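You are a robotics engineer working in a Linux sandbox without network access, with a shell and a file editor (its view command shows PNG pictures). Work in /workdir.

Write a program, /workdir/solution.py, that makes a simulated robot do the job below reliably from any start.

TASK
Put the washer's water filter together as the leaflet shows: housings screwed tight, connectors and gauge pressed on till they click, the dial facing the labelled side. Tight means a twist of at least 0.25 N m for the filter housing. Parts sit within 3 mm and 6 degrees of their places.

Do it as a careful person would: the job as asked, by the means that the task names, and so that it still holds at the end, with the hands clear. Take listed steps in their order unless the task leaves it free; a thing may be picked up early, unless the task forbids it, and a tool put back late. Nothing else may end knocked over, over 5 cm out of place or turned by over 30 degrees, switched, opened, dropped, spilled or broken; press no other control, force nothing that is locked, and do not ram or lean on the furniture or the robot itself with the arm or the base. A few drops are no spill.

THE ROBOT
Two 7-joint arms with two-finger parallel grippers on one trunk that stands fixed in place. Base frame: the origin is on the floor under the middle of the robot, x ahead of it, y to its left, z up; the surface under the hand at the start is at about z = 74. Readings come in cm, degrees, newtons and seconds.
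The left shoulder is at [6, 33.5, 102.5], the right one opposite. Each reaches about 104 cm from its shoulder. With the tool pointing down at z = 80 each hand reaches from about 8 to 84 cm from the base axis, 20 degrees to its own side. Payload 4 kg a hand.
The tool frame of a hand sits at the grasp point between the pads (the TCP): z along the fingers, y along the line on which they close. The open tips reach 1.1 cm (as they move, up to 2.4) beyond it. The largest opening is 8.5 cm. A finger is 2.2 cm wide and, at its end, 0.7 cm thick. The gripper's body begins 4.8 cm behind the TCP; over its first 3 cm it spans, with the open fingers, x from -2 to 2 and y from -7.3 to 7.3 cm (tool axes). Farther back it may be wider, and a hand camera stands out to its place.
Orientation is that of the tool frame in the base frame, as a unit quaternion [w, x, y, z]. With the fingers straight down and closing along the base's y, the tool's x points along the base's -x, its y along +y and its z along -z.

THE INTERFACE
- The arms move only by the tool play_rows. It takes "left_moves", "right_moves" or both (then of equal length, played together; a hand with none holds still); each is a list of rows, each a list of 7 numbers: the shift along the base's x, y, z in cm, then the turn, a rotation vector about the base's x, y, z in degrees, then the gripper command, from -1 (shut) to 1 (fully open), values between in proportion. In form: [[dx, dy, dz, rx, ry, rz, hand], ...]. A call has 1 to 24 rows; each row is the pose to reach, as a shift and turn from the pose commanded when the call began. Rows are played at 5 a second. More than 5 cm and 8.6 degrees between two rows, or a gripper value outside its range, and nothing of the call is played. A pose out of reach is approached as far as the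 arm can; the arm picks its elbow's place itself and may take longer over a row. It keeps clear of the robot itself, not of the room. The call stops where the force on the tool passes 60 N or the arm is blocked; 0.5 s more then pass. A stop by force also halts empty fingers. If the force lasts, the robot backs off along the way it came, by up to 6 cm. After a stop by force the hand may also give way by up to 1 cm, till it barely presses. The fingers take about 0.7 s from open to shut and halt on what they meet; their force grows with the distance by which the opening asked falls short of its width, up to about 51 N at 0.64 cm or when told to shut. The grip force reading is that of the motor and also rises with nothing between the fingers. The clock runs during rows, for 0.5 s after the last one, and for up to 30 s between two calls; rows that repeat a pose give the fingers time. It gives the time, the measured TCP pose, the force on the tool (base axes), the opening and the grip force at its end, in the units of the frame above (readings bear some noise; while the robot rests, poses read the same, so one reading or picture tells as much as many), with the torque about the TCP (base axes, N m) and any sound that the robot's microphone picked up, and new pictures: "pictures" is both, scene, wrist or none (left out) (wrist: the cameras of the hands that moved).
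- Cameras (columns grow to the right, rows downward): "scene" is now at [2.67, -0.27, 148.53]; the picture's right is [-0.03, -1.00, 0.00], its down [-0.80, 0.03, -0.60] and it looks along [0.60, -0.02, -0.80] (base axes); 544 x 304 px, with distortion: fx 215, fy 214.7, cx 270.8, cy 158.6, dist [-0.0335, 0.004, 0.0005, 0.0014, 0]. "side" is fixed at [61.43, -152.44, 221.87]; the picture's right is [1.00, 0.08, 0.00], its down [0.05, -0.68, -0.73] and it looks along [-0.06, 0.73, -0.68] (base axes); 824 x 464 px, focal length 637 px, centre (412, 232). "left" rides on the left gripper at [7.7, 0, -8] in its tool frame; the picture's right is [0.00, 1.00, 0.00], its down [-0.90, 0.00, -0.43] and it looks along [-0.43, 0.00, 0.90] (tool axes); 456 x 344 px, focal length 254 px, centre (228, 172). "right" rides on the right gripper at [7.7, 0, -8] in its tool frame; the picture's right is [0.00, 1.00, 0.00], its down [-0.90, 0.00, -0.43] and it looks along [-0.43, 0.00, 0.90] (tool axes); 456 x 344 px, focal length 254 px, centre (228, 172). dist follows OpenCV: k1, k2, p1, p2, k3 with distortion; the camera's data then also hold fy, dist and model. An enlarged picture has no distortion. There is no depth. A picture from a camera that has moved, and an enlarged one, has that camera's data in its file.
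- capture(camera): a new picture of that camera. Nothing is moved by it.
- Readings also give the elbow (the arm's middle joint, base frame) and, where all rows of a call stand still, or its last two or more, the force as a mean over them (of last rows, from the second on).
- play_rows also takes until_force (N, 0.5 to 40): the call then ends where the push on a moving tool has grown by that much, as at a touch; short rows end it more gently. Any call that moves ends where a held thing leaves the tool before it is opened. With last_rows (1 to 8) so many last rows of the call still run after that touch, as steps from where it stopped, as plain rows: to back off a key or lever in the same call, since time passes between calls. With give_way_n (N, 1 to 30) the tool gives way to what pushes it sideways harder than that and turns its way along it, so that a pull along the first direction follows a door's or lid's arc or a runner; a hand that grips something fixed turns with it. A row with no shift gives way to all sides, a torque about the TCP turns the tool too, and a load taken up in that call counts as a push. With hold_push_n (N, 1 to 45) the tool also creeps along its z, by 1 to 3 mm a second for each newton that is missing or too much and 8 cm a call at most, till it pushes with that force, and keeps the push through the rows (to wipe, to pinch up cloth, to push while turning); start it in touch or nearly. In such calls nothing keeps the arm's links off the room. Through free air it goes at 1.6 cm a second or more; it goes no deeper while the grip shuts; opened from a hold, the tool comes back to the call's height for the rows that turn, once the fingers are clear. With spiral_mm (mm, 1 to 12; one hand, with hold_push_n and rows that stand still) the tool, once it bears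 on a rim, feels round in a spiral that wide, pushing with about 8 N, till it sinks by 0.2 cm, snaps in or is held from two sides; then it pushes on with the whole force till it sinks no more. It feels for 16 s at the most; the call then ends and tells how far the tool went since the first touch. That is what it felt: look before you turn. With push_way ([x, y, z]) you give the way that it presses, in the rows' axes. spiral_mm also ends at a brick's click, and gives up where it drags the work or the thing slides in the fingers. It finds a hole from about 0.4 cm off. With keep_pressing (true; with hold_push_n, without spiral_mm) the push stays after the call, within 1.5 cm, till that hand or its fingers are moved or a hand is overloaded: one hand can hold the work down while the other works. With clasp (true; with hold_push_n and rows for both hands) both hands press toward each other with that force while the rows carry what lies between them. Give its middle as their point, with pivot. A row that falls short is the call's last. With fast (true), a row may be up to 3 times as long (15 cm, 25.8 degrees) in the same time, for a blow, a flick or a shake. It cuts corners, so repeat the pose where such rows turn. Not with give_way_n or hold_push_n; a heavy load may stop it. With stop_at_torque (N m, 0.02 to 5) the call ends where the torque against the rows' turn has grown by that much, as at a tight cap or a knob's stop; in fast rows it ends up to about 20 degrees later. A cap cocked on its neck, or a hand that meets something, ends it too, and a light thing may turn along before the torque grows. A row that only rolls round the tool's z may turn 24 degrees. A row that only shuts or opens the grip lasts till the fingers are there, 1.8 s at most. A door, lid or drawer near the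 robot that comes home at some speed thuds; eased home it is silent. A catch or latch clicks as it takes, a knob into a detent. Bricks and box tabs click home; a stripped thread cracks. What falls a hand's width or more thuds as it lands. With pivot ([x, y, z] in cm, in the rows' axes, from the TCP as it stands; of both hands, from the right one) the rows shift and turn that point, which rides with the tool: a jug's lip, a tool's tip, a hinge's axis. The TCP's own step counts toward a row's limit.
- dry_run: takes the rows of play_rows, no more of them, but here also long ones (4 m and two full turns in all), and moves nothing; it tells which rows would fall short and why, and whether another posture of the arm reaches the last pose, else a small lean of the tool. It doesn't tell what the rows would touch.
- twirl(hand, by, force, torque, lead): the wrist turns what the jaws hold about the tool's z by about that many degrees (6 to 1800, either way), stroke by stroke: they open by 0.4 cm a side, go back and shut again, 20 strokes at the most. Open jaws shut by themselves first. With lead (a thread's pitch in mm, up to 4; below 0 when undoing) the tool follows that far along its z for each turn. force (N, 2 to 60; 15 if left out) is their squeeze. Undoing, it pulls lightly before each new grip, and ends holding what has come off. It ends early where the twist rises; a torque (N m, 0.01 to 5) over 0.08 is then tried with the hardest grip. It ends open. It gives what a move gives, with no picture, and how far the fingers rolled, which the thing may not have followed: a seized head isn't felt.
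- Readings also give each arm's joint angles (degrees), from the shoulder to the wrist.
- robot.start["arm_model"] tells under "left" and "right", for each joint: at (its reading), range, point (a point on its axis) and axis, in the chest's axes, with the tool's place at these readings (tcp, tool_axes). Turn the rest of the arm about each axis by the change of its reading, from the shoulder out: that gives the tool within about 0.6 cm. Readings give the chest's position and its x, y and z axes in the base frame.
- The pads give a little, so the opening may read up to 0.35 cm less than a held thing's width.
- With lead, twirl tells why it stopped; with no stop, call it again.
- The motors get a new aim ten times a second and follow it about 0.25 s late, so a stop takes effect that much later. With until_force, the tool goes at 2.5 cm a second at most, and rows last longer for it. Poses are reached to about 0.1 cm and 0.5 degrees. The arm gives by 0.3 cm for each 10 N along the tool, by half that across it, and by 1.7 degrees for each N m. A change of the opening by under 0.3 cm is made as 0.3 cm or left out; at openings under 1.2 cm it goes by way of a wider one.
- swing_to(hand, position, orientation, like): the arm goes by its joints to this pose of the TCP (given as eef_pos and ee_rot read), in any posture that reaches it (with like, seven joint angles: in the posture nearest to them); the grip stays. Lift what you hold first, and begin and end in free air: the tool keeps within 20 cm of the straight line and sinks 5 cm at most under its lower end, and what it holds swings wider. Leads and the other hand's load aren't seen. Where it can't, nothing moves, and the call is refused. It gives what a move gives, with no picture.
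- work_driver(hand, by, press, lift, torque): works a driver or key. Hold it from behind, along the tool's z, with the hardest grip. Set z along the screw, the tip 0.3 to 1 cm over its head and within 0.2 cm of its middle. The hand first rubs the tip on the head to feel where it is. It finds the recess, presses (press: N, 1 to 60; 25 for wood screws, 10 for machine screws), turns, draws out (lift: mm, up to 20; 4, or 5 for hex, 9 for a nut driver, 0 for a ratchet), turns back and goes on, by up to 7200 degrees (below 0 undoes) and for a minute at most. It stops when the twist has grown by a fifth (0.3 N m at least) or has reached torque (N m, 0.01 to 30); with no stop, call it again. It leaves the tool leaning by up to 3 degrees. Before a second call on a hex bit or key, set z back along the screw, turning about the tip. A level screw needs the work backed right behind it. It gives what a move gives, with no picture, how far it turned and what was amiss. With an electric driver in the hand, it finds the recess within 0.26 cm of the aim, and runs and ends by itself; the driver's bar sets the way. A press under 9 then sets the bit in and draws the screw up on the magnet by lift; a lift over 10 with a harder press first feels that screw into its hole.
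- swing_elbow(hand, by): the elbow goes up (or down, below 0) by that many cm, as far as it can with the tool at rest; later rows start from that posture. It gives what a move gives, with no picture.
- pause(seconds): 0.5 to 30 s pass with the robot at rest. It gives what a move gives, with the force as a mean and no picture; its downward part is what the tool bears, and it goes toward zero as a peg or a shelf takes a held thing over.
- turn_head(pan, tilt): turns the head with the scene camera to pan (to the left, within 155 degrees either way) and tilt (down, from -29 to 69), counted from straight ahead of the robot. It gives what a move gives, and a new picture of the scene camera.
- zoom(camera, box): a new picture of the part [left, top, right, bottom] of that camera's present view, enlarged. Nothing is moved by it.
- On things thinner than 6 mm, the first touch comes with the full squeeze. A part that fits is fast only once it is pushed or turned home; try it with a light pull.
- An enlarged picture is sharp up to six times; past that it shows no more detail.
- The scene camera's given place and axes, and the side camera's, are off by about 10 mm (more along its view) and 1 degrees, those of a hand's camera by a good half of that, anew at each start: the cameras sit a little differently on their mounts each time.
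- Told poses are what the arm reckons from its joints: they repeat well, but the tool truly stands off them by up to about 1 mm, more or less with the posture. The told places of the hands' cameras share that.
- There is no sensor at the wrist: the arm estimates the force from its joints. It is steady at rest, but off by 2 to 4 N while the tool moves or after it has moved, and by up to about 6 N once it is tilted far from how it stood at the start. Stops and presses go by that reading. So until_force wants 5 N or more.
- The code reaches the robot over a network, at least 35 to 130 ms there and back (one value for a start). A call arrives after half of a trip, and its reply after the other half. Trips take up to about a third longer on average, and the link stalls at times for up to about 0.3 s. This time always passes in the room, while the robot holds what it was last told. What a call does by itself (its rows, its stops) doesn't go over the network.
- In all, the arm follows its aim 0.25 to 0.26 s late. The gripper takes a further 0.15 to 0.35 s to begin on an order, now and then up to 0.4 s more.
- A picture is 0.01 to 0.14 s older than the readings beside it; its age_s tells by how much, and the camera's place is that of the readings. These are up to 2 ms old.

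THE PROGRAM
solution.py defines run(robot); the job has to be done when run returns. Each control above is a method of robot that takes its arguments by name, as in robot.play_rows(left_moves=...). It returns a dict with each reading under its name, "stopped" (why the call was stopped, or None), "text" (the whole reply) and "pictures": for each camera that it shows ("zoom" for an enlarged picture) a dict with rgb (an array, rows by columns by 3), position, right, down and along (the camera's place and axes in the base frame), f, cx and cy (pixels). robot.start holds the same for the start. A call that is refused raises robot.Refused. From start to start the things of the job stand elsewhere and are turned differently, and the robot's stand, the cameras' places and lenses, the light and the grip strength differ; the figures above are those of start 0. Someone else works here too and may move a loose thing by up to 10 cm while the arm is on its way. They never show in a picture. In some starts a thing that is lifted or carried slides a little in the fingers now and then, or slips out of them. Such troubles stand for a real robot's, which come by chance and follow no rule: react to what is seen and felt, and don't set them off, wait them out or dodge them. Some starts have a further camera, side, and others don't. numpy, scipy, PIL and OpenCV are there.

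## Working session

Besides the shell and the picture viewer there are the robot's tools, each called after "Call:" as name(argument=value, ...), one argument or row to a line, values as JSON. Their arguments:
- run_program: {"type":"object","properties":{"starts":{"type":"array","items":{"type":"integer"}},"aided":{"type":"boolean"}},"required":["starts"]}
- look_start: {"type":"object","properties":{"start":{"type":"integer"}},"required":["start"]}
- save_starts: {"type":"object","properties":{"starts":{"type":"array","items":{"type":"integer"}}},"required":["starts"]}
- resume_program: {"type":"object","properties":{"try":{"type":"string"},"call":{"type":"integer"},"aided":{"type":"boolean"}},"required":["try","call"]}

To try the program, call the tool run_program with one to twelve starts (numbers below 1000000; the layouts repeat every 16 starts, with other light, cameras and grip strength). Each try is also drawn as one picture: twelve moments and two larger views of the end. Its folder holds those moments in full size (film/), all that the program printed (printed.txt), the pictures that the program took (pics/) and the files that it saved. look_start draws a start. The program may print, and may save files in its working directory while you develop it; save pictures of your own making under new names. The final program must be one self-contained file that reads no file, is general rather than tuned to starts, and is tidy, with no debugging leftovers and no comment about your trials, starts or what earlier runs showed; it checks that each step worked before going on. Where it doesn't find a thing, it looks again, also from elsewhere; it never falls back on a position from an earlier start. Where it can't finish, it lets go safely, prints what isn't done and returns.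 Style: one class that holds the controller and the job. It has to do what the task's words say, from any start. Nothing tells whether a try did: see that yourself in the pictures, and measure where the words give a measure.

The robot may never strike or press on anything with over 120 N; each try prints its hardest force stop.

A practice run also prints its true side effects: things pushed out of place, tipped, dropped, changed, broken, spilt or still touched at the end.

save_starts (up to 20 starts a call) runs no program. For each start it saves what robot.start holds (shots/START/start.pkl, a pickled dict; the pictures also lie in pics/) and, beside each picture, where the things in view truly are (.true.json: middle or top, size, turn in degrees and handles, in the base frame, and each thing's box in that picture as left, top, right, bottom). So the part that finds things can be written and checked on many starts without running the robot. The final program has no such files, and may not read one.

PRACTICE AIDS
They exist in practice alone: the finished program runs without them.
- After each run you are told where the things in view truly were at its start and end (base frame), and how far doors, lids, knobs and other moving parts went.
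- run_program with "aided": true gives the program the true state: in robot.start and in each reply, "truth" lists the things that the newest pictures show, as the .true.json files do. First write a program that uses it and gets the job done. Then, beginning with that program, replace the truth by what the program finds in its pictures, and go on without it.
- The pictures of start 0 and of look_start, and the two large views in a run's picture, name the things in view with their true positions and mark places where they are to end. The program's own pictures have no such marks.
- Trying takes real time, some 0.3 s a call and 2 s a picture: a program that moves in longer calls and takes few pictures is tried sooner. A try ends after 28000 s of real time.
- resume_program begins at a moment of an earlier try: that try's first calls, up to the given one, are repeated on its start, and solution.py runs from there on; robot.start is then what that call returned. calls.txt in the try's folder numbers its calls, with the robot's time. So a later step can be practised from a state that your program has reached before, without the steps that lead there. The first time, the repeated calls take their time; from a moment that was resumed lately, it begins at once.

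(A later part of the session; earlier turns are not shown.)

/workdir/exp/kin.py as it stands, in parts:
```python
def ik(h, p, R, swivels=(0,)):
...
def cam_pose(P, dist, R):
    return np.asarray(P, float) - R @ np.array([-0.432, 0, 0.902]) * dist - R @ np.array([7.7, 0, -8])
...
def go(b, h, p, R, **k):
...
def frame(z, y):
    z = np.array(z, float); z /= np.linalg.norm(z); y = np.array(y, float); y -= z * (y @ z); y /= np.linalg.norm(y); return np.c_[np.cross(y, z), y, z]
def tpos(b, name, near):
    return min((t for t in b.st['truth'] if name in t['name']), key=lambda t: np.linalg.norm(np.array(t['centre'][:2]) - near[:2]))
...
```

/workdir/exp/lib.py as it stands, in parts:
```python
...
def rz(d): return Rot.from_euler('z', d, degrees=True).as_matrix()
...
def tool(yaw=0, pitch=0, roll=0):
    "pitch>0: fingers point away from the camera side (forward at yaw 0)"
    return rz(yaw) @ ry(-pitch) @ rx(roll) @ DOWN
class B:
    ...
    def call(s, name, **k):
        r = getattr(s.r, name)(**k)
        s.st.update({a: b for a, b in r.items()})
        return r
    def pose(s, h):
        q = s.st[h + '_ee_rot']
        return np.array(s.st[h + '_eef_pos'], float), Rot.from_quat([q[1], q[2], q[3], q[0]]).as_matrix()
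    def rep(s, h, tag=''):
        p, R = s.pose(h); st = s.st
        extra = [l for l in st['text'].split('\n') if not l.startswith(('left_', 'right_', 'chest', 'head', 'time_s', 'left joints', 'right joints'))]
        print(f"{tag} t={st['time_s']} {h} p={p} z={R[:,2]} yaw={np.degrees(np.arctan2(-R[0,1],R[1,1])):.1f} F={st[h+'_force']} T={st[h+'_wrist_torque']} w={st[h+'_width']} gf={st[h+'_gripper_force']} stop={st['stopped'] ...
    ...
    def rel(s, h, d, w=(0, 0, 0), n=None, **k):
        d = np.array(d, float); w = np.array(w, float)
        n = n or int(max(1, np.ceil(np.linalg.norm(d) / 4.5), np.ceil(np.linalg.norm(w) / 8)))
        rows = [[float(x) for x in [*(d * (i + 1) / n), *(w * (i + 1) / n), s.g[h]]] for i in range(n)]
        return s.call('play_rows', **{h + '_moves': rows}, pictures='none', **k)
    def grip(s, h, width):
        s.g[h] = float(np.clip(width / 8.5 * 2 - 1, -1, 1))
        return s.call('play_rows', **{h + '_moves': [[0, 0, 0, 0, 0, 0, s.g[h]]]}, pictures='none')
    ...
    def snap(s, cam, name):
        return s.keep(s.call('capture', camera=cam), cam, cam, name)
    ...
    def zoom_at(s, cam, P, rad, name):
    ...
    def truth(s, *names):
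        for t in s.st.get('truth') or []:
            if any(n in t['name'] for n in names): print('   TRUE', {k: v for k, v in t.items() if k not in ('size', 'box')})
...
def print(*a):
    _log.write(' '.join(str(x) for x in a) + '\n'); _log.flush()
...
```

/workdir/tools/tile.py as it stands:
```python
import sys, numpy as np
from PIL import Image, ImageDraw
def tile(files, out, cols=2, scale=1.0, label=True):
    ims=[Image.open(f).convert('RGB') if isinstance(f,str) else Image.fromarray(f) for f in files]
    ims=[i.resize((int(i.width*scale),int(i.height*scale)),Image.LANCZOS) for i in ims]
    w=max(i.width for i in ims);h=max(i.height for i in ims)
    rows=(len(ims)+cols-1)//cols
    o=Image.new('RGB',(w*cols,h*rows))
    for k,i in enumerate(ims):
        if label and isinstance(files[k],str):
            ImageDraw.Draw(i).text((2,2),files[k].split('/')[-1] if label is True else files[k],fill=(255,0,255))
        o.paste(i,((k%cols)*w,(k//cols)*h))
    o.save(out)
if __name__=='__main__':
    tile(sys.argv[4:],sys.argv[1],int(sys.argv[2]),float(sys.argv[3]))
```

```bash
cd /workdir && grep -n "116.2\|108.5" runs/011_start0/calls.txt
cat > exp/e10.py <<'EOF'
def run(robot):
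    b = B(robot); h = 'right'; b.g[h] = -1
    b.rep(h, 'begin')
    for i in range(18):
        b.rel(h, [0, 0, -.2], n=2); b.rep(h, 'push'); b.truth('gauge')
        if b.st['right_force'][2] > 50 or 'click' in b.st['text']: break
    for i in range(2):
        b.rel(h, [0, 0, -.2], n=2); b.rep(h, 'more'); b.truth('gauge')
    for i in range(25):
        b.rel(h, [0, 0, .2], n=1); b.rep(h, 'back'); b.truth('gauge')
        if b.st['right_force'][2] < -8 or b.pose(h)[0][2] > 83.5: break
    b.grip(h, 4.5); b.c.clear(); R = b.pose(h)[1]; go(b, h, [56, -22.2, 95], R); b.snap(h, 'g_done'); b.truth('gauge')
    # connector
    c = np.array([34.4, -26, 75.4]); a = rz(-124) @ [1, 0, 0]; G = c - a * .5
    R = tool(-124); go(b, h, G + [0, 0, 14], R); b.grip(h, 4.6); go(b, h, [G[0], G[1], 74.4 + 2.4], R); b.grip(h, 0); b.rep(h, 'conn'); b.truth('outlet')
    go(b, h, G + [0, 0, 8], R); R = tool(-60); go(b, h, [41, -34, 84], R); go(b, h, [41, -34, 76.6], R, until_force=6); b.grip(h, 4.6); go(b, h, [41, -34, 88], R); b.truth('outlet')
    t = tpos(b, 'outlet', c); c = np.array(t['centre']); a = rz(-60) @ [1, 0, 0]; G = c
    R = frame(-a - Z, np.cross(a, Z)); R = R if R[2, 0] > 0 else R @ rz(180); P = G - R[:, 2] * 1.9 + [0, 0, .1]
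    print(ik(h, P, R, (10, 30)))
    go(b, h, P - R[:, 2] * 12, R); go(b, h, P - R[:, 2] * 4, R); b.snap(h, 'c_pre'); go(b, h, P, R, until_force=6); b.grip(h, 0); b.rep(h, 'conn2'); b.truth('outlet'); go(b, h, P + [0, 0, 10], R); b.truth('outlet'); b.snap(h, 'c_lean')
    p, R = b.pose(h); foot = R.T @ (np.array(tpos(b, 'outlet', c)['centre']) - a * 3 - p)
    R2 = Rot.from_rotvec(np.cross(a, Z) * np.pi / 2).as_matrix() @ R
    P = np.array([46, -36, 74]) - R2 @ foot; print(P, ik(h, P, R2, (10, 30)))
    go(b, h, P + [0, 0, 8], R2); b.snap('scene', 'c_air'); go(b, h, P + [0, 0, .7], R2); go(b, h, P - [0, 0, .5], R2, until_force=6); b.truth('outlet'); b.snap('side', 'c_side')
    b.grip(h, 4.6); go(b, h, b.pose(h)[0] - R2[:, 2] * 7, R2); b.truth('outlet')
    c = np.array(tpos(b, 'outlet', c)['centre']); R = tool(-90)
    go(b, h, c + [0, 0, 12], R); b.snap(h, 'c_stands'); b.zoom_at(h, c, 5, 'c_standz'); go(b, h, [c[0], c[1], 75.8 + 2.4], R); b.grip(h, 0); b.rep(h, 'top')
    go(b, h, [c[0], c[1], 92], R); b.snap(h, 'c_held'); go(b, h, [56, -17.6, 92], R); go(b, h, [56, -17.6, 84.2], R); b.truth('outlet')
EOF
cat exp/lib.py exp/kin.py exp/e10.py > solution.py
```

```text
76:76 108.5 s play_rows
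84:84 116.2 s play_rows
```

Call:
resume_program(
  try="011_start0",
  call=84,
  aided=true,
)

```text
start 0: the program ran to its end; ended at 196 s after 69 calls; force stops 0; side effects: ut filter outlet is still touched; picture: runs/012_start0/film.png
truly, at the start (base frame, cm): sealing ring middle [67.5, 10.7, 75.4], turned -90.0 degrees; sediment cartridge middle [72.0, -33.7, 78.0], turned 159.0 degrees; sealing ring middle [67.5, 2.0, 75.4], turned -90.0 degrees; carbon cartridge middle [78.9, -28.6, 78.0], turned -29.0 degrees; sealing ring middle [67.5, -6.7, 75.4], turned -90.0 degrees; resin cartridge middle [62.5, -31.5, 78.0], turned -56.0 degrees; mesh strainer middle [49.5, -31.3, 75.6], turned 34.0 degrees; filter housing middle [40.3, 6.8, 76.8], turned 65.0 degrees; filter housing middle [58.2, 25.2, 76.8], turned -79.0 degrees; filter housing middle [73.2, 33.5, 76.8], turned 87.0 degrees; inlet connector middle [77.0, -41.1, 75.4], turned 151.0 degrees; outlet connector middle [34.4, -26.0, 75.4], turned -124.0 degrees; pressure gauge middle [41.5, -5.4, 75.0], turned 3.0 degrees; leaflet middle [86.5, -1.4, 87.3], turned -79.0 degrees
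truly, at the end (base frame, cm): sealing ring middle [67.5, 10.7, 75.4], turned -90.0 degrees; sediment cartridge middle [72.0, -33.7, 78.0], turned 159.0 degrees; sealing ring middle [67.5, 2.0, 75.4], turned -90.0 degrees; carbon cartridge middle [78.9, -28.6, 78.0], turned -29.0 degrees; sealing ring middle [67.5, -6.7, 75.4], turned -90.0 degrees; resin cartridge middle [56.0, -2.9, 82.3], turned -56.0 degrees; filter housing middle [40.3, 6.8, 76.8], turned 65.0 degrees; filter housing middle [58.2, 25.2, 76.8], turned -79.0 degrees; filter housing middle [73.2, 33.5, 76.8], turned 87.0 degrees; inlet connector middle [77.0, -41.1, 75.4], turned 151.0 degrees; outlet connector middle [55.9, -17.6, 83.0], turned 131.0 degrees; pressure gauge middle [56.0, -22.2, 80.1], turned -90.0 degrees; leaflet middle [86.5, -1.4, 87.3], turned -79.0 degrees
```

```bash
cd /workdir && cat runs/012_start0/log.txt | cut -c1-300 | sed 's/z=\[[^]]*\]//' 
```

```text
begin t=116.2 p=[ 56.05 -22.13  83.01]  yaw=90.1 F=[-8.7, -0.8, 27.3] T=[-0.29, 0.25, -0.03] w=1.98 gf=50.7
push t=117.2 p=[ 56.05 -22.13  83.01]  yaw=90.1 F=[-9.0, -0.9, 28.8] T=[-0.29, 0.27, -0.02] w=1.98 gf=50.8
   TRUE pressure gauge [56.0, -22.2, 80.2] [4.2, 2.0, 6.7] yaw -90.0 tilt 0 {}
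push t=118.2 p=[ 56.05 -22.13  83.  ]  yaw=90.1 F=[-10.1, -1.3, 32.3] T=[-0.3, 0.3, -0.03] w=1.98 gf=50.3
   TRUE pressure gauge [56.1, -22.2, 80.1] [4.2, 2.0, 6.7] yaw -90.0 tilt 0 {}
push t=119.1 p=[ 56.02 -22.11  82.89]  yaw=90.1 F=[-11.4, -1.5, 34.3] T=[-0.19, 0.31, 0.02] w=1.98 gf=50.9 heard: snap
   TRUE pressure gauge [56.0, -22.2, 80.1] [4.2, 2.0, 6.7] yaw -90.0 tilt 0 {}
push t=120.1 p=[ 56.04 -22.12  82.8 ]  yaw=90.2 F=[-13.3, -2.1, 36.9] T=[0.04, 0.24, 0.0] w=1.98 gf=50.5
   TRUE pressure gauge [56.0, -22.2, 80.1] [4.2, 2.0, 6.7] yaw -90.0 tilt 0 {}
push t=121.1 p=[ 56.03 -22.12  82.56]  yaw=90.2 F=[-13.0, -1.9, 36.3] T=[-0.1, 0.29, -0.03] w=1.98 gf=50.1
   TRUE pressure gauge [56.0, -22.2, 80.1] [4.2, 2.0, 6.7] yaw -90.0 tilt 0 {}
push t=122.0 p=[ 56.04 -22.09  82.39]  yaw=90.2 F=[-13.2, -2.0, 36.9] T=[-0.01, 0.32, 0.1] w=1.98 gf=50.6
   TRUE pressure gauge [56.0, -22.2, 80.1] [4.2, 2.0, 6.7] yaw -90.0 tilt 0 {}
push t=123.0 p=[ 56.03 -22.08  82.12]  yaw=90.2 F=[-12.8, -1.3, 36.0] T=[-0.1, 0.24, 0.08] w=1.98 gf=50.5
   TRUE pressure gauge [56.0, -22.2, 80.1] [4.2, 2.0, 6.7] yaw -90.0 tilt 0 {}
push t=124.0 p=[ 56.   -22.07  81.95]  yaw=90.2 F=[-12.5, -1.7, 36.5] T=[-0.01, 0.32, 0.09] w=1.98 gf=50.7
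   TRUE pressure gauge [56.0, -22.2, 80.1] [4.2, 2.0, 6.7] yaw -90.0 tilt 0 {}
push t=125.0 p=[ 56.02 -22.05  81.69]  yaw=90.2 F=[-12.7, -1.7, 36.9] T=[-0.12, 0.33, 0.08] w=1.98 gf=50.4
   TRUE pressure gauge [56.0, -22.2, 80.1] [4.2, 2.0, 6.7] yaw -90.0 tilt 0 {}
push t=125.9 p=[ 56.02 -22.07  81.54]  yaw=90.2 F=[-12.4, -0.6, 36.9] T=[-0.11, 0.39, 0.1] w=1.98 gf=50.4
   TRUE pressure gauge [56.0, -22.2, 80.1] [4.2, 2.0, 6.7] yaw -90.0 tilt 0 {}
push t=126.9 p=[ 56.03 -22.03  81.28]  yaw=90.2 F=[-13.0, -0.3, 36.9] T=[-0.18, 0.19, -0.16] w=1.95 gf=50.1
   TRUE pressure gauge [56.0, -22.2, 80.1] [4.2, 2.0, 6.7] yaw -90.0 tilt 0 {}
push t=127.9 p=[ 56.02 -22.06  81.17]  yaw=90.2 F=[-13.5, -0.5, 38.1] T=[-0.24, 0.19, -0.12] w=1.95 gf=51.0
   TRUE pressure gauge [56.0, -22.2, 80.1] [4.2, 2.0, 6.7] yaw -90.0 tilt 0 {}
push t=128.8 p=[ 56.02 -22.04  80.91]  yaw=90.2 F=[-13.3, -0.5, 37.1] T=[-0.14, 0.11, 0.0] w=1.95 gf=50.7
   TRUE pressure gauge [56.0, -22.2, 80.1] [4.2, 2.0, 6.7] yaw -90.0 tilt 0 {}
push t=129.8 p=[ 56.04 -22.04  80.75]  yaw=90.2 F=[-14.0, -0.6, 37.9] T=[-0.19, 0.14, -0.11] w=1.95 gf=50.9
   TRUE pressure gauge [56.0, -22.2, 80.1] [4.2, 2.0, 6.7] yaw -90.0 tilt 0 {}
push t=130.8 p=[ 56.03 -22.03  80.54]  yaw=90.2 F=[-13.6, -0.5, 37.5] T=[-0.09, 0.09, -0.11] w=1.95 gf=50.6
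   TRUE pressure gauge [56.0, -22.2, 80.1] [4.2, 2.0, 6.7] yaw -90.0 tilt 0 {}
push t=131.7 p=[ 56.03 -22.03  80.53]  yaw=90.2 F=[-14.2, -0.8, 39.9] T=[-0.09, 0.14, -0.13] w=1.95 gf=50.6
   TRUE pressure gauge [56.0, -22.2, 80.1] [4.2, 2.0, 6.7] yaw -90.0 tilt 0 {}
push t=132.7 p=[ 56.03 -22.03  80.53]  yaw=90.2 F=[-15.4, -1.1, 43.5] T=[-0.1, 0.18, -0.13] w=1.95 gf=50.2
   TRUE pressure gauge [56.0, -22.2, 80.1] [4.2, 2.0, 6.7] yaw -90.0 tilt 0 {}
push t=133.7 p=[ 56.03 -22.04  79.81]  yaw=90.2 F=[-12.1, -0.2, 33.7] T=[-0.29, 0.38, 0.15] w=1.95 gf=50.8
   TRUE pressure gauge [56.0, -22.2, 80.1] [4.2, 2.0, 6.7] yaw -90.0 tilt 0 {}
more t=134.6 p=[ 56.03 -22.04  79.81]  yaw=90.2 F=[-13.3, -0.7, 37.4] T=[-0.3, 0.42, 0.16] w=1.95 gf=50.8
   TRUE pressure gauge [56.0, -22.2, 80.1] [4.2, 2.0, 6.7] yaw -90.0 tilt 0 {}
more t=135.6 p=[ 56.03 -22.04  79.76]  yaw=90.2 F=[-14.2, -0.8, 40.8] T=[-0.27, 0.5, 0.1] w=1.95 gf=50.6
   TRUE pressure gauge [56.0, -22.2, 80.1] [4.2, 2.0, 6.7] yaw -90.0 tilt 0 {}
back t=136.4 p=[ 56.03 -21.99  79.76]  yaw=90.2 F=[-13.1, -0.4, 37.4] T=[-0.28, 0.45, 0.11] w=1.95 gf=50.3
   TRUE pressure gauge [56.0, -22.2, 80.1] [4.2, 2.0, 6.7] yaw -90.0 tilt 0 {}
back t=137.2 p=[ 56.03 -22.    79.76]  yaw=90.2 F=[-11.9, -0.1, 33.7] T=[-0.27, 0.41, 0.09] w=1.95 gf=50.6
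   TRUE pressure gauge [56.0, -22.2, 80.1] [4.2, 2.0, 6.7] yaw -90.0 tilt 0 {}
back t=137.9 p=[ 56.03 -22.    79.76]  yaw=90.2 F=[-10.8, 0.3, 30.1] T=[-0.27, 0.37, 0.08] w=1.95 gf=50.7
   TRUE pressure gauge [56.0, -22.2, 80.1] [4.2, 2.0, 6.7] yaw -90.0 tilt 0 {}
back t=138.7 p=[ 56.03 -22.    79.76]  yaw=90.2 F=[-9.6, 0.5, 26.6] T=[-0.24, 0.34, 0.1] w=1.95 gf=50.4
   TRUE pressure gauge [56.0, -22.2, 80.1] [4.2, 2.0, 6.7] yaw -90.0 tilt 0 {}
back t=139.5 p=[ 56.03 -22.    79.76]  yaw=90.2 F=[-8.5, 0.8, 23.0] T=[-0.25, 0.29, 0.09] w=1.95 gf=50.3
   TRUE pressure gauge [56.0, -22.2, 80.1] [4.2, 2.0, 6.7] yaw -90.0 tilt 0 {}
back t=140.2 p=[ 56.03 -22.    79.76]  yaw=90.2 F=[-7.2, 1.1, 19.3] T=[-0.22, 0.26, 0.11] w=1.95 gf=50.7
   TRUE pressure gauge [56.0, -22.2, 80.1] [4.2, 2.0, 6.7] yaw -90.0 tilt 0 {}
back t=141.0 p=[ 56.03 -22.    79.76]  yaw=90.2 F=[-6.2, 1.4, 15.7] T=[-0.19, 0.19, 0.1] w=1.95 gf=50.4
   TRUE pressure gauge [56.0, -22.2, 80.1] [4.2, 2.0, 6.7] yaw -90.0 tilt 0 {}
back t=141.8 p=[ 56.03 -22.    79.76]  yaw=90.2 F=[-5.0, 1.7, 12.1] T=[-0.19, 0.17, 0.1] w=1.95 gf=50.4
   TRUE pressure gauge [56.0, -22.2, 80.1] [4.2, 2.0, 6.7] yaw -90.0 tilt 0 {}
back t=142.5 p=[ 56.03 -22.    79.76]  yaw=90.2 F=[-3.9, 1.9, 8.5] T=[-0.19, 0.13, 0.09] w=1.95 gf=50.6
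   TRUE pressure gauge [56.0, -22.2, 80.1] [4.2, 2.0, 6.7] yaw -90.0 tilt 0 {}
back t=143.3 p=[ 56.03 -22.    79.76]  yaw=90.2 F=[-2.6, 2.2, 4.8] T=[-0.17, 0.09, 0.1] w=1.95 gf=50.5
   TRUE pressure gauge [56.0, -22.2, 80.1] [4.2, 2.0, 6.7] yaw -90.0 tilt 0 {}
back t=144.1 p=[ 56.03 -22.    79.76]  yaw=90.2 F=[-1.4, 2.9, 1.1] T=[-0.14, 0.07, 0.09] w=1.95 gf=50.5
   TRUE pressure gauge [56.0, -22.2, 80.1] [4.2, 2.0, 6.7] yaw -90.0 tilt 0 {}
back t=144.8 p=[ 56.03 -22.    79.76]  yaw=90.2 F=[-0.3, 3.2, -2.5] T=[-0.13, 0.02, 0.1] w=1.95 gf=50.4
   TRUE pressure gauge [56.0, -22.2, 80.1] [4.2, 2.0, 6.7] yaw -90.0 tilt 0 {}
back t=145.6 p=[ 56.03 -22.    79.76]  yaw=90.2 F=[1.0, 3.6, -6.1] T=[-0.13, 0.0, 0.1] w=1.95 gf=50.2
   TRUE pressure gauge [56.0, -22.2, 80.1] [4.2, 2.0, 6.7] yaw -90.0 tilt 0 {}
back t=146.4 p=[ 56.03 -22.    79.76]  yaw=90.2 F=[2.2, 3.9, -9.8] T=[-0.11, -0.05, 0.08] w=1.95 gf=50.5
   TRUE pressure gauge [56.0, -22.2, 80.1] [4.2, 2.0, 6.7] yaw -90.0 tilt 0 {}
GO err=[ 0.   -0.2   0.35] q=[16.8, 31.4, 8.0, 81.3, -4.5, 67.4, -98.0] t=150.3 p=[ 56.   -22.4   95.35]  yaw=90.2 F=[-1.8, 0.1, -1.1] T=[-0.02, -0.37, 0.0] w=4.51 gf=0.0
   TRUE pressure gauge [56.0, -22.2, 80.1] [4.2, 2.0, 6.7] yaw -90.0 tilt 0 {}
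conn t=159.0 p=[ 34.63 -25.59  76.88]  yaw=-124.2 F=[-1.3, 1.0, -0.2] T=[-0.18, -0.11, -0.02] w=2.75 gf=50.9
   TRUE outlet connector [34.3, -26.0, 75.4] [2.8, 2.8, 6.0] yaw 145.0 tilt 90 {}
GO err=[0.02 0.01 0.27] q=[-24.2, 39.2, -31.1, 123.6, 43.0, 28.4, 79.8] t=166.2 p=[ 41.02 -33.99  76.87]  yaw=-60.0 F=[-0.6, 0.3, 0.0] T=[-0.14, -0.08, -0.05] w=2.75 gf=50.5 stopped in row 2 (right hand): the force on the tool changed by as much as was asked; the commanded pose now li
   TRUE outlet connector [41.0, -34.5, 75.4] [2.8, 2.8, 6.0] yaw -150.0 tilt 90 {}
[array([-31.64,  57.1 , -11.9 ,  92.71, -17.22,  68.78, 153.59]), array([-44.66,  61.92, -34.41,  92.71,   1.06,  66.46, 136.07])]
conn2 t=175.6 p=[ 41.71 -35.63  76.82]  yaw=-60.2 F=[0.6, 1.7, -0.2] T=[-0.36, 0.01, 0.16] w=2.72 gf=49.9
   TRUE outlet connector [41.0, -34.5, 75.4] [2.8, 2.8, 6.0] yaw -150.0 tilt 90 {}
   TRUE outlet connector [41.0, -34.5, 85.5] [2.8, 2.8, 6.0] yaw -151.0 tilt 90 {}
[ 45.24 -34.72  78.37] [array([ 22.18,  47.31, -13.63, 128.47,  85.48,  55.42,   5.62]), array([  5.02,  53.8 , -38.18, 128.47,  89.1 ,  75.15,   4.6 ])]
GO err=[ 0.02 -0.02  0.51] q=[33.3, 46.3, 2.8, 129.0, 84.0, 43.4, 6.4] t=182.6 p=[ 45.26 -34.74  78.38]  yaw=-59.9 F=[0.7, 0.5, 1.5] T=[0.01, 0.16, -0.14] w=2.72 gf=50.4 stopped in row 1 (right hand): the force on the tool changed by as much as was asked; the commanded pose now 
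   TRUE outlet connector [46.0, -36.0, 77.0] [2.8, 2.8, 6.0] yaw 131.0 tilt 0 {}
   TRUE outlet connector [46.0, -36.0, 77.0] [2.8, 2.8, 6.0] yaw 131.0 tilt 0 {}
top t=191.5 p=[ 46.03 -35.98  78.28]  yaw=-90.0 F=[0.4, 0.2, 1.3] T=[-0.04, -0.14, -0.13] w=2.75 gf=50.8
   TRUE outlet connector [55.9, -17.6, 83.0] [2.8, 2.8, 6.0] yaw 131.0 tilt 0 {}
```

```bash
cd /workdir && tail -3 runs/012_start0/calls.txt
cat > exp/e11.py <<'EOF'
def run(robot):
    b = B(robot); h = 'right'; b.g[h] = -1
    b.rep(h, 'begin'); R = tool(-90); b.snap(h, 'c_over')
    go(b, h, [56.05, -17.6, 85.5], R); b.truth('outlet'); b.snap(h, 'c_over2')
    go(b, h, [56.05, -17.6, 80], R, until_force=6); b.rep(h, 'touch'); b.truth('outlet')
    b.grip(h, 4.5); b.truth('outlet'); go(b, h, [56, -17.6, 88], R); b.grip(h, 0); b.snap(h, 'c_free'); b.truth('outlet')
    go(b, h, [56, -17.6, 84], R, until_force=6); b.rep(h, 'touch'); b.truth('outlet')
    for i in range(16):
        b.rel(h, [0, 0, -.2], n=1); b.rep(h, 'push'); b.truth('outlet')
        if b.st['right_force'][2] > 50: break
    b.snap(h, 'c_pressed')
    b.rel(h, [0, 0, 6]); b.c.clear(); b.truth('outlet'); b.grip(h, 8.5)
    for k, (yaw, pitch) in enumerate([(0, 25), (-90, 20), (-180, 10)]):
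        R = tool(yaw, pitch); go(b, h, cam_pose([56, -19, 80], 27, R), R); b.zoom_at(h, [56, -19, 80], 7, f'fin{k}')
EOF
cat exp/lib.py exp/kin.py exp/e11.py > solution.py
```

```text
151 193.1 s capture
152 194.7 s play_rows
153 195.7 s play_rows
```

Call:
resume_program(
  try="012_start0",
  call=152,
  aided=true,
)

```text
start 0: the program ran to its end; ended at 226 s after 34 calls; force stops 0; side effects: none; picture: runs/013_start0/film.png
truly, at the start (base frame, cm): sealing ring middle [67.5, 10.7, 75.4], turned -90.0 degrees; sediment cartridge middle [72.0, -33.7, 78.0], turned 159.0 degrees; sealing ring middle [67.5, 2.0, 75.4], turned -90.0 degrees; carbon cartridge middle [78.9, -28.6, 78.0], turned -29.0 degrees; sealing ring middle [67.5, -6.7, 75.4], turned -90.0 degrees; resin cartridge middle [62.5, -31.5, 78.0], turned -56.0 degrees; mesh strainer middle [49.5, -31.3, 75.6], turned 34.0 degrees; filter housing middle [40.3, 6.8, 76.8], turned 65.0 degrees; filter housing middle [58.2, 25.2, 76.8], turned -79.0 degrees; filter housing middle [73.2, 33.5, 76.8], turned 87.0 degrees; inlet connector middle [77.0, -41.1, 75.4], turned 151.0 degrees; outlet connector middle [34.4, -26.0, 75.4], turned -124.0 degrees; pressure gauge middle [41.5, -5.4, 75.0], turned 3.0 degrees; leaflet middle [86.5, -1.4, 87.3], turned -79.0 degrees
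truly, at the end (base frame, cm): sealing ring middle [67.5, 10.7, 75.4], turned -90.0 degrees; sediment cartridge middle [72.0, -33.7, 78.0], turned 159.0 degrees; sealing ring middle [67.5, 2.0, 75.4], turned -90.0 degrees; carbon cartridge middle [78.9, -28.6, 78.0], turned -29.0 degrees; sealing ring middle [67.5, -6.7, 75.4], turned -90.0 degrees; resin cartridge middle [56.0, -2.9, 82.3], turned -56.0 degrees; filter housing middle [40.3, 6.8, 76.8], turned 65.0 degrees; filter housing middle [58.2, 25.2, 76.8], turned -79.0 degrees; filter housing middle [73.2, 33.5, 76.8], turned 87.0 degrees; inlet connector middle [77.0, -41.1, 75.4], turned 151.0 degrees; outlet connector middle [56.1, -17.5, 81.0], turned 134.0 degrees; pressure gauge middle [56.0, -22.2, 80.1], turned -90.0 degrees; leaflet middle [86.5, -1.4, 87.3], turned -79.0 degrees
```

```bash
cd /workdir && cat runs/013_start0/log.txt | cut -c1-200 | sed 's/z=\[[^]]*\]//'; R=runs/013_start0; python3 - <<'EOF'
import sys; sys.path.insert(0,'/workdir/tools')
from tile import tile
from PIL import Image
import numpy as np
R='/workdir/runs/013_start0/';Q='/workdir/runs/012_start0/'
fs=[Q+'c_pre.png',Q+'c_lean.png',Q+'c_standz.png',R+'c_over.png',R+'c_over2.png',R+'c_free.png',R+'fin0.png',R+'fin1.png',R+'fin2.png']
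tile([np.array(Image.open(f).convert('RGB').resize((456,344))) for f in fs],'/workdir/view/a.png',3)
EOF
```

```text
begin t=192.9 p=[ 55.98 -17.6   91.91]  yaw=-89.9 F=[-1.2, -0.1, -0.6] T=[-0.04, -0.11, -0.04] w=2.75 gf=50.7
   TRUE outlet connector [56.0, -17.5, 84.3] [2.8, 2.8, 6.0] yaw 135.0 tilt 0 {}
GO err=[0.   0.   3.29] q=[2.5, 44.5, -24.9, 86.6, 21.6, 53.7, 56.1] t=196.2 p=[ 56.05 -17.6   83.29]  yaw=-89.9 F=[0.0, 1.2, -1.1] T=[-0.28, -0.05, 0.1] w=2.75 gf=50.8 stopped in row 2
touch t=196.2 p=[ 56.05 -17.6   83.29]  yaw=-89.9 F=[0.0, 1.2, -1.1] T=[-0.28, -0.05, 0.1] w=2.75 gf=50.8 stopped in row 2 (right hand): the force on the tool changed by as much as was 
   TRUE outlet connector [56.1, -17.5, 82.1] [2.8, 2.8, 6.0] yaw 135.0 tilt 1 {}
   TRUE outlet connector [56.0, -17.5, 81.9] [2.8, 2.8, 6.0] yaw 134.0 tilt 3 {}
   TRUE outlet connector [56.0, -17.5, 81.9] [2.8, 2.8, 6.0] yaw 134.0 tilt 3 {}
GO err=[0.02 0.06 3.06] q=[1.7, 41.4, -26.3, 84.8, 19.9, 58.2, 57.5] t=201.5 p=[ 56.02 -17.54  87.06]  yaw=-89.8 F=[0.2, -0.4, 0.3] T=[-0.09, -0.01, -0.15] w=0.0 gf=41.0 stopped i
touch t=201.5 p=[ 56.02 -17.54  87.06]  yaw=-89.8 F=[0.2, -0.4, 0.3] T=[-0.09, -0.01, -0.15] w=0.0 gf=41.0 stopped in row 1 (right hand): the force on the tool changed by as much 
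   TRUE outlet connector [56.1, -17.5, 81.5] [2.8, 2.8, 6.0] yaw 134.0 tilt 3 {}
push t=202.3 p=[ 55.96 -17.65  86.89]  yaw=-89.8 F=[0.5, -0.1, 1.0] T=[-0.11, 0.08, 0.06] w=0.0 gf=40.5
   TRUE outlet connector [56.1, -17.5, 81.5] [2.8, 2.8, 6.0] yaw 134.0 tilt 3 {}
push t=203.0 p=[ 56.   -17.65  86.88]  yaw=-89.8 F=[-0.2, -0.7, 3.4] T=[-0.02, 0.03, 0.06] w=0.0 gf=40.6
   TRUE outlet connector [56.1, -17.5, 81.5] [2.8, 2.8, 6.0] yaw 134.0 tilt 3 {}
push t=203.8 p=[ 56.09 -17.56  86.83]  yaw=-89.9 F=[-0.1, -0.3, 5.9] T=[0.0, -0.09, 0.1] w=0.0 gf=40.7
   TRUE outlet connector [56.2, -17.4, 81.4] [2.8, 2.8, 6.0] yaw 134.0 tilt 4 {}
push t=204.6 p=[ 56.1  -17.55  86.64]  yaw=-89.9 F=[-0.1, -0.2, 6.4] T=[-0.09, -0.06, -0.03] w=0.0 gf=41.1
   TRUE outlet connector [56.1, -17.4, 81.2] [2.8, 2.8, 6.0] yaw 134.0 tilt 4 {}
push t=205.3 p=[ 56.11 -17.55  86.55]  yaw=-89.9 F=[-0.1, -0.3, 7.9] T=[-0.11, -0.01, 0.03] w=0.0 gf=41.1
   TRUE outlet connector [56.2, -17.4, 81.1] [2.8, 2.8, 6.0] yaw 134.0 tilt 5 {}
push t=206.1 p=[ 56.12 -17.54  86.54]  yaw=-89.8 F=[-1.4, -0.3, 11.7] T=[-0.08, 0.02, 0.02] w=0.0 gf=40.6
   TRUE outlet connector [56.2, -17.4, 81.1] [2.8, 2.8, 6.0] yaw 134.0 tilt 5 {}
push t=206.9 p=[ 56.09 -17.59  86.46]  yaw=-89.8 F=[-1.3, -1.2, 13.4] T=[-0.23, -0.07, 0.05] w=0.0 gf=40.7
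   TRUE outlet connector [56.1, -17.4, 81.0] [2.8, 2.8, 6.0] yaw 134.0 tilt 5 {}
push t=207.6 p=[ 56.09 -17.59  86.46]  yaw=-89.8 F=[-2.8, -1.1, 17.0] T=[-0.23, -0.05, 0.02] w=0.0 gf=41.0
   TRUE outlet connector [56.1, -17.4, 81.0] [2.8, 2.8, 6.0] yaw 134.0 tilt 5 {}
push t=208.4 p=[ 56.1  -17.59  86.45]  yaw=-89.8 F=[-4.1, -2.7, 20.6] T=[-0.26, 0.0, 0.04] w=0.0 gf=40.9
   TRUE outlet connector [56.1, -17.4, 81.0] [2.8, 2.8, 6.0] yaw 134.0 tilt 5 {}
push t=209.2 p=[ 56.09 -17.59  86.45]  yaw=-89.9 F=[-5.1, -3.2, 24.0] T=[-0.27, 0.02, 0.03] w=0.0 gf=40.6
   TRUE outlet connector [56.1, -17.4, 81.0] [2.8, 2.8, 6.0] yaw 134.0 tilt 5 {}
push t=209.9 p=[ 56.09 -17.59  86.44]  yaw=-89.9 F=[-6.1, -3.6, 27.5] T=[-0.27, 0.05, 0.03] w=0.0 gf=41.3
   TRUE outlet connector [56.1, -17.5, 81.0] [2.8, 2.8, 6.0] yaw 134.0 tilt 5 {}
push t=210.7 p=[ 56.1  -17.6   86.44]  yaw=-89.8 F=[-7.3, -4.1, 31.2] T=[-0.29, 0.08, 0.02] w=0.0 gf=40.7
   TRUE outlet connector [56.2, -17.5, 81.0] [2.8, 2.8, 6.0] yaw 134.0 tilt 5 {}
push t=211.5 p=[ 56.1  -17.61  86.44]  yaw=-89.8 F=[-7.6, -4.2, 32.8] T=[-0.3, 0.1, 0.0] w=0.0 gf=41.0
   TRUE outlet connector [56.2, -17.5, 81.0] [2.8, 2.8, 6.0] yaw 134.0 tilt 4 {}
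push t=212.2 p=[ 56.12 -17.61  86.43]  yaw=-89.8 F=[-9.2, -5.0, 35.9] T=[-0.24, 0.18, -0.04] w=0.0 gf=40.8
   TRUE outlet connector [56.2, -17.5, 81.0] [2.8, 2.8, 6.0] yaw 134.0 tilt 4 {}
push t=213.0 p=[ 56.12 -17.63  86.42]  yaw=-89.8 F=[-10.4, -5.5, 39.3] T=[-0.24, 0.21, -0.05] w=0.0 gf=40.8
   TRUE outlet connector [56.2, -17.5, 81.0] [2.8, 2.8, 6.0] yaw 134.0 tilt 4 {}
push t=213.8 p=[ 56.13 -17.64  86.42]  yaw=-90.0 F=[-11.4, -5.9, 42.7] T=[-0.25, 0.24, -0.06] w=0.0 gf=40.2
   TRUE outlet connector [56.2, -17.5, 81.0] [2.8, 2.8, 6.0] yaw 134.0 tilt 4 {}
   TRUE outlet connector [56.1, -17.5, 81.0] [2.8, 2.8, 6.0] yaw 134.0 tilt 3 {}
```

View /workdir/view/a.png

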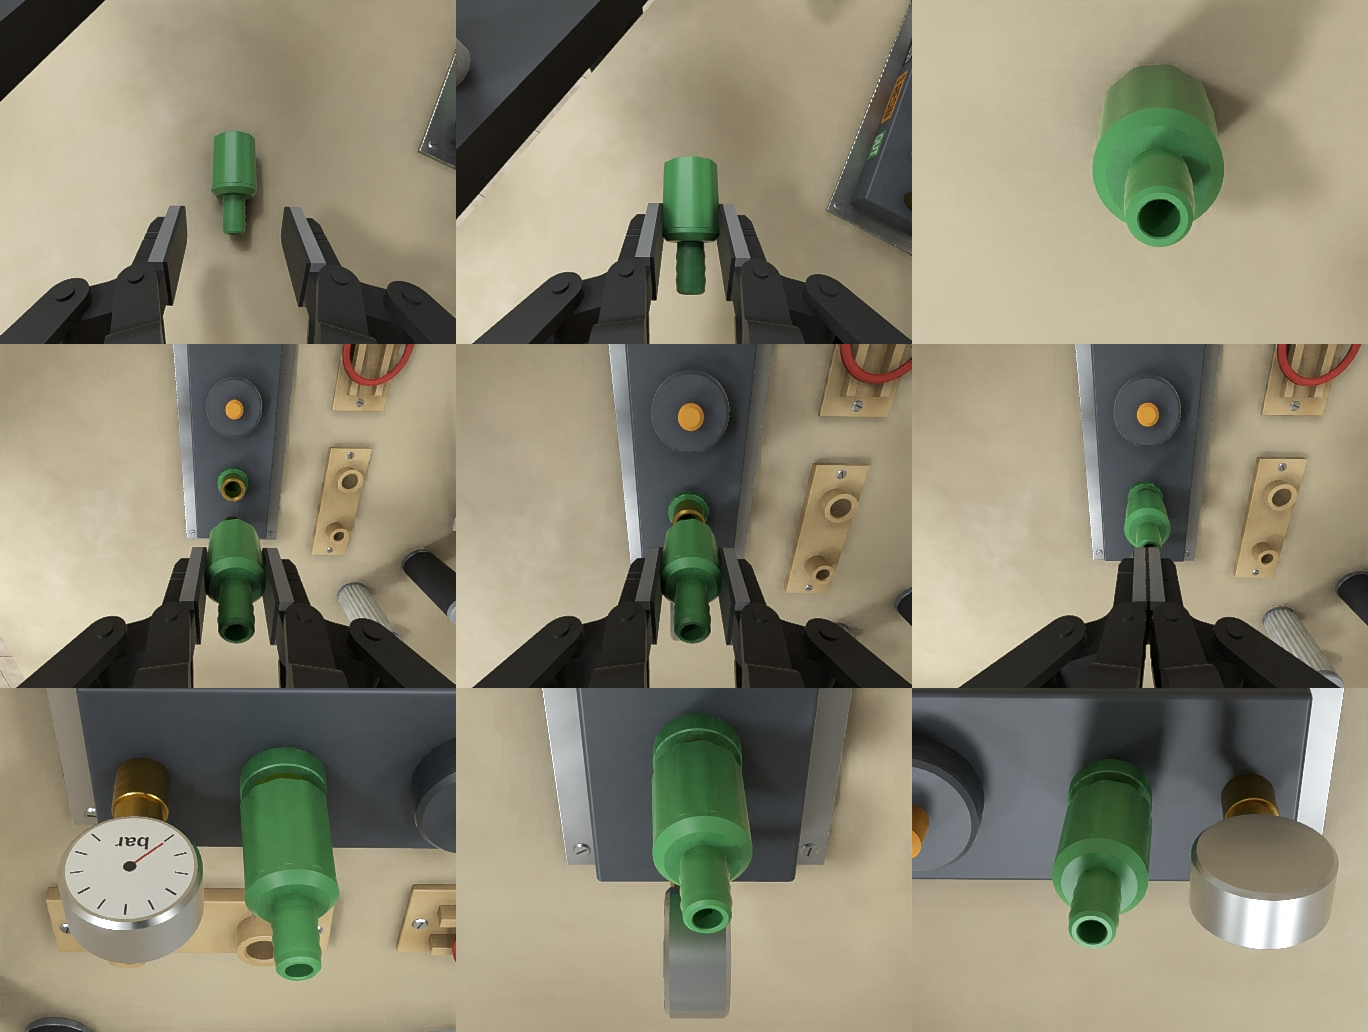

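```bash
cd /workdir && sed -n 140,153p runs/012_start0/calls.txt
cat > exp/e12.py <<'EOF'
def run(robot):
    b = B(robot); h = 'right'; b.g[h] = 4.6 / 4.25 - 1
    R = tool(-90); c = np.array([46, -36, 77.])
    b.grip(h, 3); go(b, h, [46, -36, 78.3 + 2.45], R); b.grip(h, 0); b.rep(h, 'barb'); b.truth('outlet')
    go(b, h, [46, -36, 92], R); b.snap(h, 'c_held'); b.zoom_at(h, b.pose(h)[0] - [0, 0, 4], 4, 'c_heldz'); go(b, h, [56, -17.6, 92], R); b.truth('outlet')
    t = tpos(b, 'outlet', np.array([56, -17.6])); off = np.array(t['centre']) - b.pose(h)[0]; print('off', off)
    still = [[0, 0, 0, 0, 0, 0, -1]] * 4
    for d, mode in (((0, 0), 'plain'), ((.1, 0), 'plain'), ((0, .1), 'spiral'), ((.2, -.1), 'spiral'), ((0, 0), 'final')):
        P = np.array([56 + d[0], -17.6 + d[1], 79.3 + 3 + .6]) - off
        b.c.clear(); go(b, h, P + [0, 0, 1], R); go(b, h, P, R); b.rep(h, f'--- {d} {mode}'); b.truth('outlet')
        if mode == 'plain':
            go(b, h, P - [0, 0, 3], R, until_force=8); b.truth('outlet')
        else:
            b.call('play_rows', right_moves=still, hold_push_n=12 if mode == 'spiral' else 45, spiral_mm=4, pictures='none'); b.rep(h, 'spiral'); print(b.st['text'][-500:]); b.truth('outlet')
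        if mode != 'final':
            b.rel(h, [0, 0, 2.6], n=4, until_force=15); b.rep(h, 'up'); b.truth('outlet')
    b.call('pause', seconds=.5); b.rep(h, 'rest')
    b.grip(h, 3); b.rep(h, 'open'); b.rel(h, [0, 0, 8]); b.truth('outlet'); b.grip(h, 8.5); b.c.clear()
    for k, (yaw, pitch) in enumerate([(0, 25)]):
        R = tool(yaw, pitch); go(b, h, cam_pose([56, -19, 80], 27, R), R); b.zoom_at(h, [56, -19, 80], 7, f'fin{k}')
EOF
cat exp/lib.py exp/kin.py exp/e12.py > solution.py
```

```text
140 181.3 s play_rows
141 182.6 s play_rows
142 182.6 s capture
143 184.0 s play_rows
144 185.1 s play_rows
145 187.1 s play_rows
146 187.2 s capture
147 187.3 s zoom
148 189.3 s play_rows
149 191.5 s play_rows
150 193.0 s play_rows
151 193.1 s capture
152 194.7 s play_rows
153 195.7 s play_rows
```

Call:
resume_program(
  try="012_start0",
  call=147,
  aided=true,
)

```text
start 0: the program ran to its end; ended at 237 s after 32 calls; force stops 0; side effects: none; picture: runs/014_start0/film.png
truly, at the start (base frame, cm): sealing ring middle [67.5, 10.7, 75.4], turned -90.0 degrees; sediment cartridge middle [72.0, -33.7, 78.0], turned 159.0 degrees; sealing ring middle [67.5, 2.0, 75.4], turned -90.0 degrees; carbon cartridge middle [78.9, -28.6, 78.0], turned -29.0 degrees; sealing ring middle [67.5, -6.7, 75.4], turned -90.0 degrees; resin cartridge middle [62.5, -31.5, 78.0], turned -56.0 degrees; mesh strainer middle [49.5, -31.3, 75.6], turned 34.0 degrees; filter housing middle [40.3, 6.8, 76.8], turned 65.0 degrees; filter housing middle [58.2, 25.2, 76.8], turned -79.0 degrees; filter housing middle [73.2, 33.5, 76.8], turned 87.0 degrees; inlet connector middle [77.0, -41.1, 75.4], turned 151.0 degrees; outlet connector middle [34.4, -26.0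, 75.4], turned -124.0 degrees; pressure gauge middle [41.5, -5.4, 75.0], turned 3.0 degrees; leaflet middle [86.5, -1.4, 87.3], turned -79.0 degrees
truly, at the end (base frame, cm): sealing ring middle [67.5, 10.7, 75.4], turned -90.0 degrees; sediment cartridge middle [72.0, -33.7, 78.0], turned 159.0 degrees; sealing ring middle [67.5, 2.0, 75.4], turned -90.0 degrees; carbon cartridge middle [78.9, -28.6, 78.0], turned -29.0 degrees; sealing ring middle [67.5, -6.7, 75.4], turned -90.0 degrees; resin cartridge middle [56.0, -2.9, 82.3], turned -56.0 degrees; filter housing middle [40.3, 6.8, 76.8], turned 65.0 degrees; filter housing middle [58.2, 25.2, 76.8], turned -79.0 degrees; filter housing middle [73.2, 33.5, 76.8], turned 87.0 degrees; inlet connector middle [77.0, -41.1, 75.4], turned 151.0 degrees; outlet connector middle [56.0, -17.6, 80.5], turned 115.0 degrees; pressure gauge middle [56.0, -22.2, 80.1], turned -90.0 degrees
```

```bash
cd /workdir && cat runs/014_start0/log.txt | cut -c1-420 | sed 's/z=\[[^]]*\]//' | grep -v "^left_\|^right_\|^chest\|^head"; python3 - <<'EOF'
import sys; sys.path.insert(0,'/workdir/tools')
from tile import tile
from PIL import Image
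import numpy as np
R='/workdir/runs/014_start0/'
fs=[R+'c_held.png',R+'c_heldz.png',R+'fin0.png']
tile([np.array(Image.open(f).convert('RGB').resize((456,344))) for f in fs],'/workdir/view/a.png',3)
EOF
```

```text
barb t=190.8 p=[ 45.92 -35.98  80.78]  yaw=-90.2 F=[-0.9, 0.8, -0.5] T=[-0.3, -0.09, -0.11] w=1.28 gf=50.3
   TRUE outlet connector [45.9, -36.0, 77.0] [2.8, 2.8, 6.0] yaw 131.0 tilt 1 {}
   TRUE outlet connector [55.9, -17.6, 88.1] [2.8, 2.8, 6.0] yaw 131.0 tilt 0 {}
off [-0.07  0.   -3.77]
--- (0, 0) plain t=196.2 p=[ 56.11 -17.55  86.7 ]  yaw=-90.2 F=[-0.1, 1.2, 0.0] T=[-0.27, 0.12, -0.01] w=1.28 gf=50.4
   TRUE outlet connector [56.1, -17.6, 82.9] [2.8, 2.8, 6.0] yaw 131.0 tilt 1 {}
GO err=[ 0.08 -0.04  2.18] q=[2.1, 42.3, -25.6, 85.4, 20.5, 56.7, 56.7] t=197.6 p=[ 56.15 -17.64  85.85]  yaw=-90.2 F=[-0.7, 0.7, 0.0] T=[-0.18, -0.12, -0.07] w=1.28 gf=50.8 stopped in row 1 (right hand): the force on the tool changed by as much as was asked; the commanded pose now lies on the row's line, as far along as the tool got
   TRUE outlet connector [56.1, -17.7, 82.1] [2.8, 2.8, 6.0] yaw 126.0 tilt 0 {}
up t=200.0 p=[ 56.   -17.61  88.39]  yaw=-90.2 F=[-0.4, 0.5, 0.7] T=[-0.05, -0.06, -0.09] w=1.28 gf=50.7
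   TRUE outlet connector [56.0, -17.6, 84.7] [2.8, 2.8, 6.0] yaw 126.0 tilt 0 {}
--- (0.1, 0) plain t=201.5 p=[ 56.16 -17.57  86.68]  yaw=-90.2 F=[0.4, 0.1, 0.1] T=[-0.03, 0.0, -0.13] w=1.28 gf=51.1
   TRUE outlet connector [56.1, -17.6, 83.0] [2.8, 2.8, 6.0] yaw 126.0 tilt 1 {}
GO err=[0.01 0.08 2.1 ] q=[2.1, 42.8, -25.6, 84.7, 20.2, 57.4, 57.0] t=202.9 p=[ 56.18 -17.52  85.77]  yaw=-90.2 F=[-0.6, 0.0, -0.3] T=[-0.06, 0.11, -0.01] w=1.25 gf=50.5 stopped in row 1 (right hand): the force on the tool changed by as much as was asked; the commanded pose now lies on the row's line, as far along as the tool got
   TRUE outlet connector [56.1, -17.6, 82.1] [2.8, 2.8, 6.0] yaw 125.0 tilt 1 {}
up t=204.5 p=[ 56.21 -17.55  88.46]  yaw=-90.2 F=[-1.2, 0.1, -1.3] T=[-0.22, -0.23, -0.08] w=1.25 gf=50.7
   TRUE outlet connector [56.2, -17.6, 84.8] [2.8, 2.8, 6.0] yaw 125.0 tilt 1 {}
--- (0, 0.1) spiral t=206.2 p=[ 56.09 -17.55  86.64]  yaw=-89.7 F=[-0.9, 1.2, -0.5] T=[-0.2, -0.12, 0.01] w=1.25 gf=50.2
   TRUE outlet connector [56.0, -17.5, 82.9] [2.8, 2.8, 6.0] yaw 125.0 tilt 1 {}
spiral t=210.6 p=[ 56.03 -17.41  84.75]  yaw=-89.8 F=[-1.1, 0.2, -0.2] T=[-0.08, -0.15, 0.02] w=1.25 gf=50.9 the right tool went since the first touch: [-0.05, 0.1, -0.66] stopped in row 4 (right hand): it sank and bears again, or is held from two sides; the commanded pose is now the measured one
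ripper_force: 50.9
right joints allow a turn about the tool's z of: [290.0, -150.0]
the right tool went since the first touch: [-0.05, 0.1, -0.66]
stopped in row 4 (right hand): it sank and bears again, or is held from two sides; the commanded pose is now the measured one
   TRUE outlet connector [56.0, -17.5, 81.0] [2.8, 2.8, 6.0] yaw 125.0 tilt 2 {}
up t=212.2 p=[ 56.03 -17.44  87.31]  yaw=-89.8 F=[-0.1, 1.0, -1.7] T=[-0.17, -0.12, -0.06] w=1.25 gf=50.5
   TRUE outlet connector [56.0, -17.5, 83.6] [2.8, 2.8, 6.0] yaw 124.0 tilt 2 {}
--- (0.2, -0.1) spiral t=213.7 p=[ 56.22 -17.71  86.69]  yaw=-89.8 F=[-1.1, 0.2, -0.9] T=[-0.09, -0.23, -0.05] w=1.25 gf=50.7
   TRUE outlet connector [56.2, -17.8, 83.0] [2.8, 2.8, 6.0] yaw 124.0 tilt 1 {}
spiral t=219.6 p=[ 56.01 -17.52  84.71]  yaw=-89.6 F=[-1.7, -2.5, -0.5] T=[-0.06, -0.32, 0.03] w=1.22 gf=50.7 the right tool went since the first touch: [-0.31, 0.16, -1.29] stopped in row 4 (right hand): it sank and bears again, or is held from two sides; the commanded pose is now the measured one
per_force: 50.7
right joints allow a turn about the tool's z of: [290.0, -150.0]
the right tool went since the first touch: [-0.31, 0.16, -1.29]
stopped in row 4 (right hand): it sank and bears again, or is held from two sides; the commanded pose is now the measured one
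   TRUE outlet connector [56.0, -17.6, 81.0] [2.8, 2.8, 6.0] yaw 117.0 tilt 0 {}
up t=221.3 p=[ 56.05 -17.57  87.32]  yaw=-89.7 F=[-1.1, -0.4, -1.5] T=[-0.02, -0.08, -0.06] w=1.22 gf=50.6
   TRUE outlet connector [56.1, -17.6, 83.7] [2.8, 2.8, 6.0] yaw 116.0 tilt 0 {}
--- (0, 0) final t=222.8 p=[ 56.07 -17.58  86.67]  yaw=-90.0 F=[-0.9, -1.0, -0.2] T=[0.12, -0.1, 0.02] w=1.22 gf=50.9
   TRUE outlet connector [56.0, -17.5, 83.0] [2.8, 2.8, 6.0] yaw 116.0 tilt 1 {}
spiral t=228.9 p=[ 56.09 -17.52  83.75]  yaw=-89.6 F=[-3.0, 0.0, 0.8] T=[-0.12, -0.17, 0.01] w=1.22 gf=50.9 the right tool went since the first touch: [0.07, 0.08, -1.62] heard: snap stopped in row 4 (right hand): it sank and bears again, or is held from two sides; the commanded pose is now the measured one
ht_joint angles: [3.3, 44.7, -24.4, 84.8, 20.9, 56.2, 56.9]
right joints allow a turn about the tool's z of: [290.0, -140.0]
the right tool went since the first touch: [0.07, 0.08, -1.62]
heard: snap
stopped in row 4 (right hand): it sank and bears again, or is held from two sides; the commanded pose is now the measured one
   TRUE outlet connector [56.0, -17.6, 80.5] [2.8, 2.8, 6.0] yaw 115.0 tilt 1 {}
rest t=229.9 p=[ 56.09 -17.51  83.75]  yaw=-89.6 F=[-3.3, -0.1, 1.4] T=[-0.14, -0.17, -0.02] w=1.22 gf=50.4
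open t=231.1 p=[ 56.2  -17.49  83.64]  yaw=-89.7 F=[-0.9, 0.5, -0.4] T=[-0.12, -0.19, -0.05] w=3.01 gf=0.0
   TRUE outlet connector [56.0, -17.6, 80.5] [2.8, 2.8, 6.0] yaw 115.0 tilt 1 {}
```

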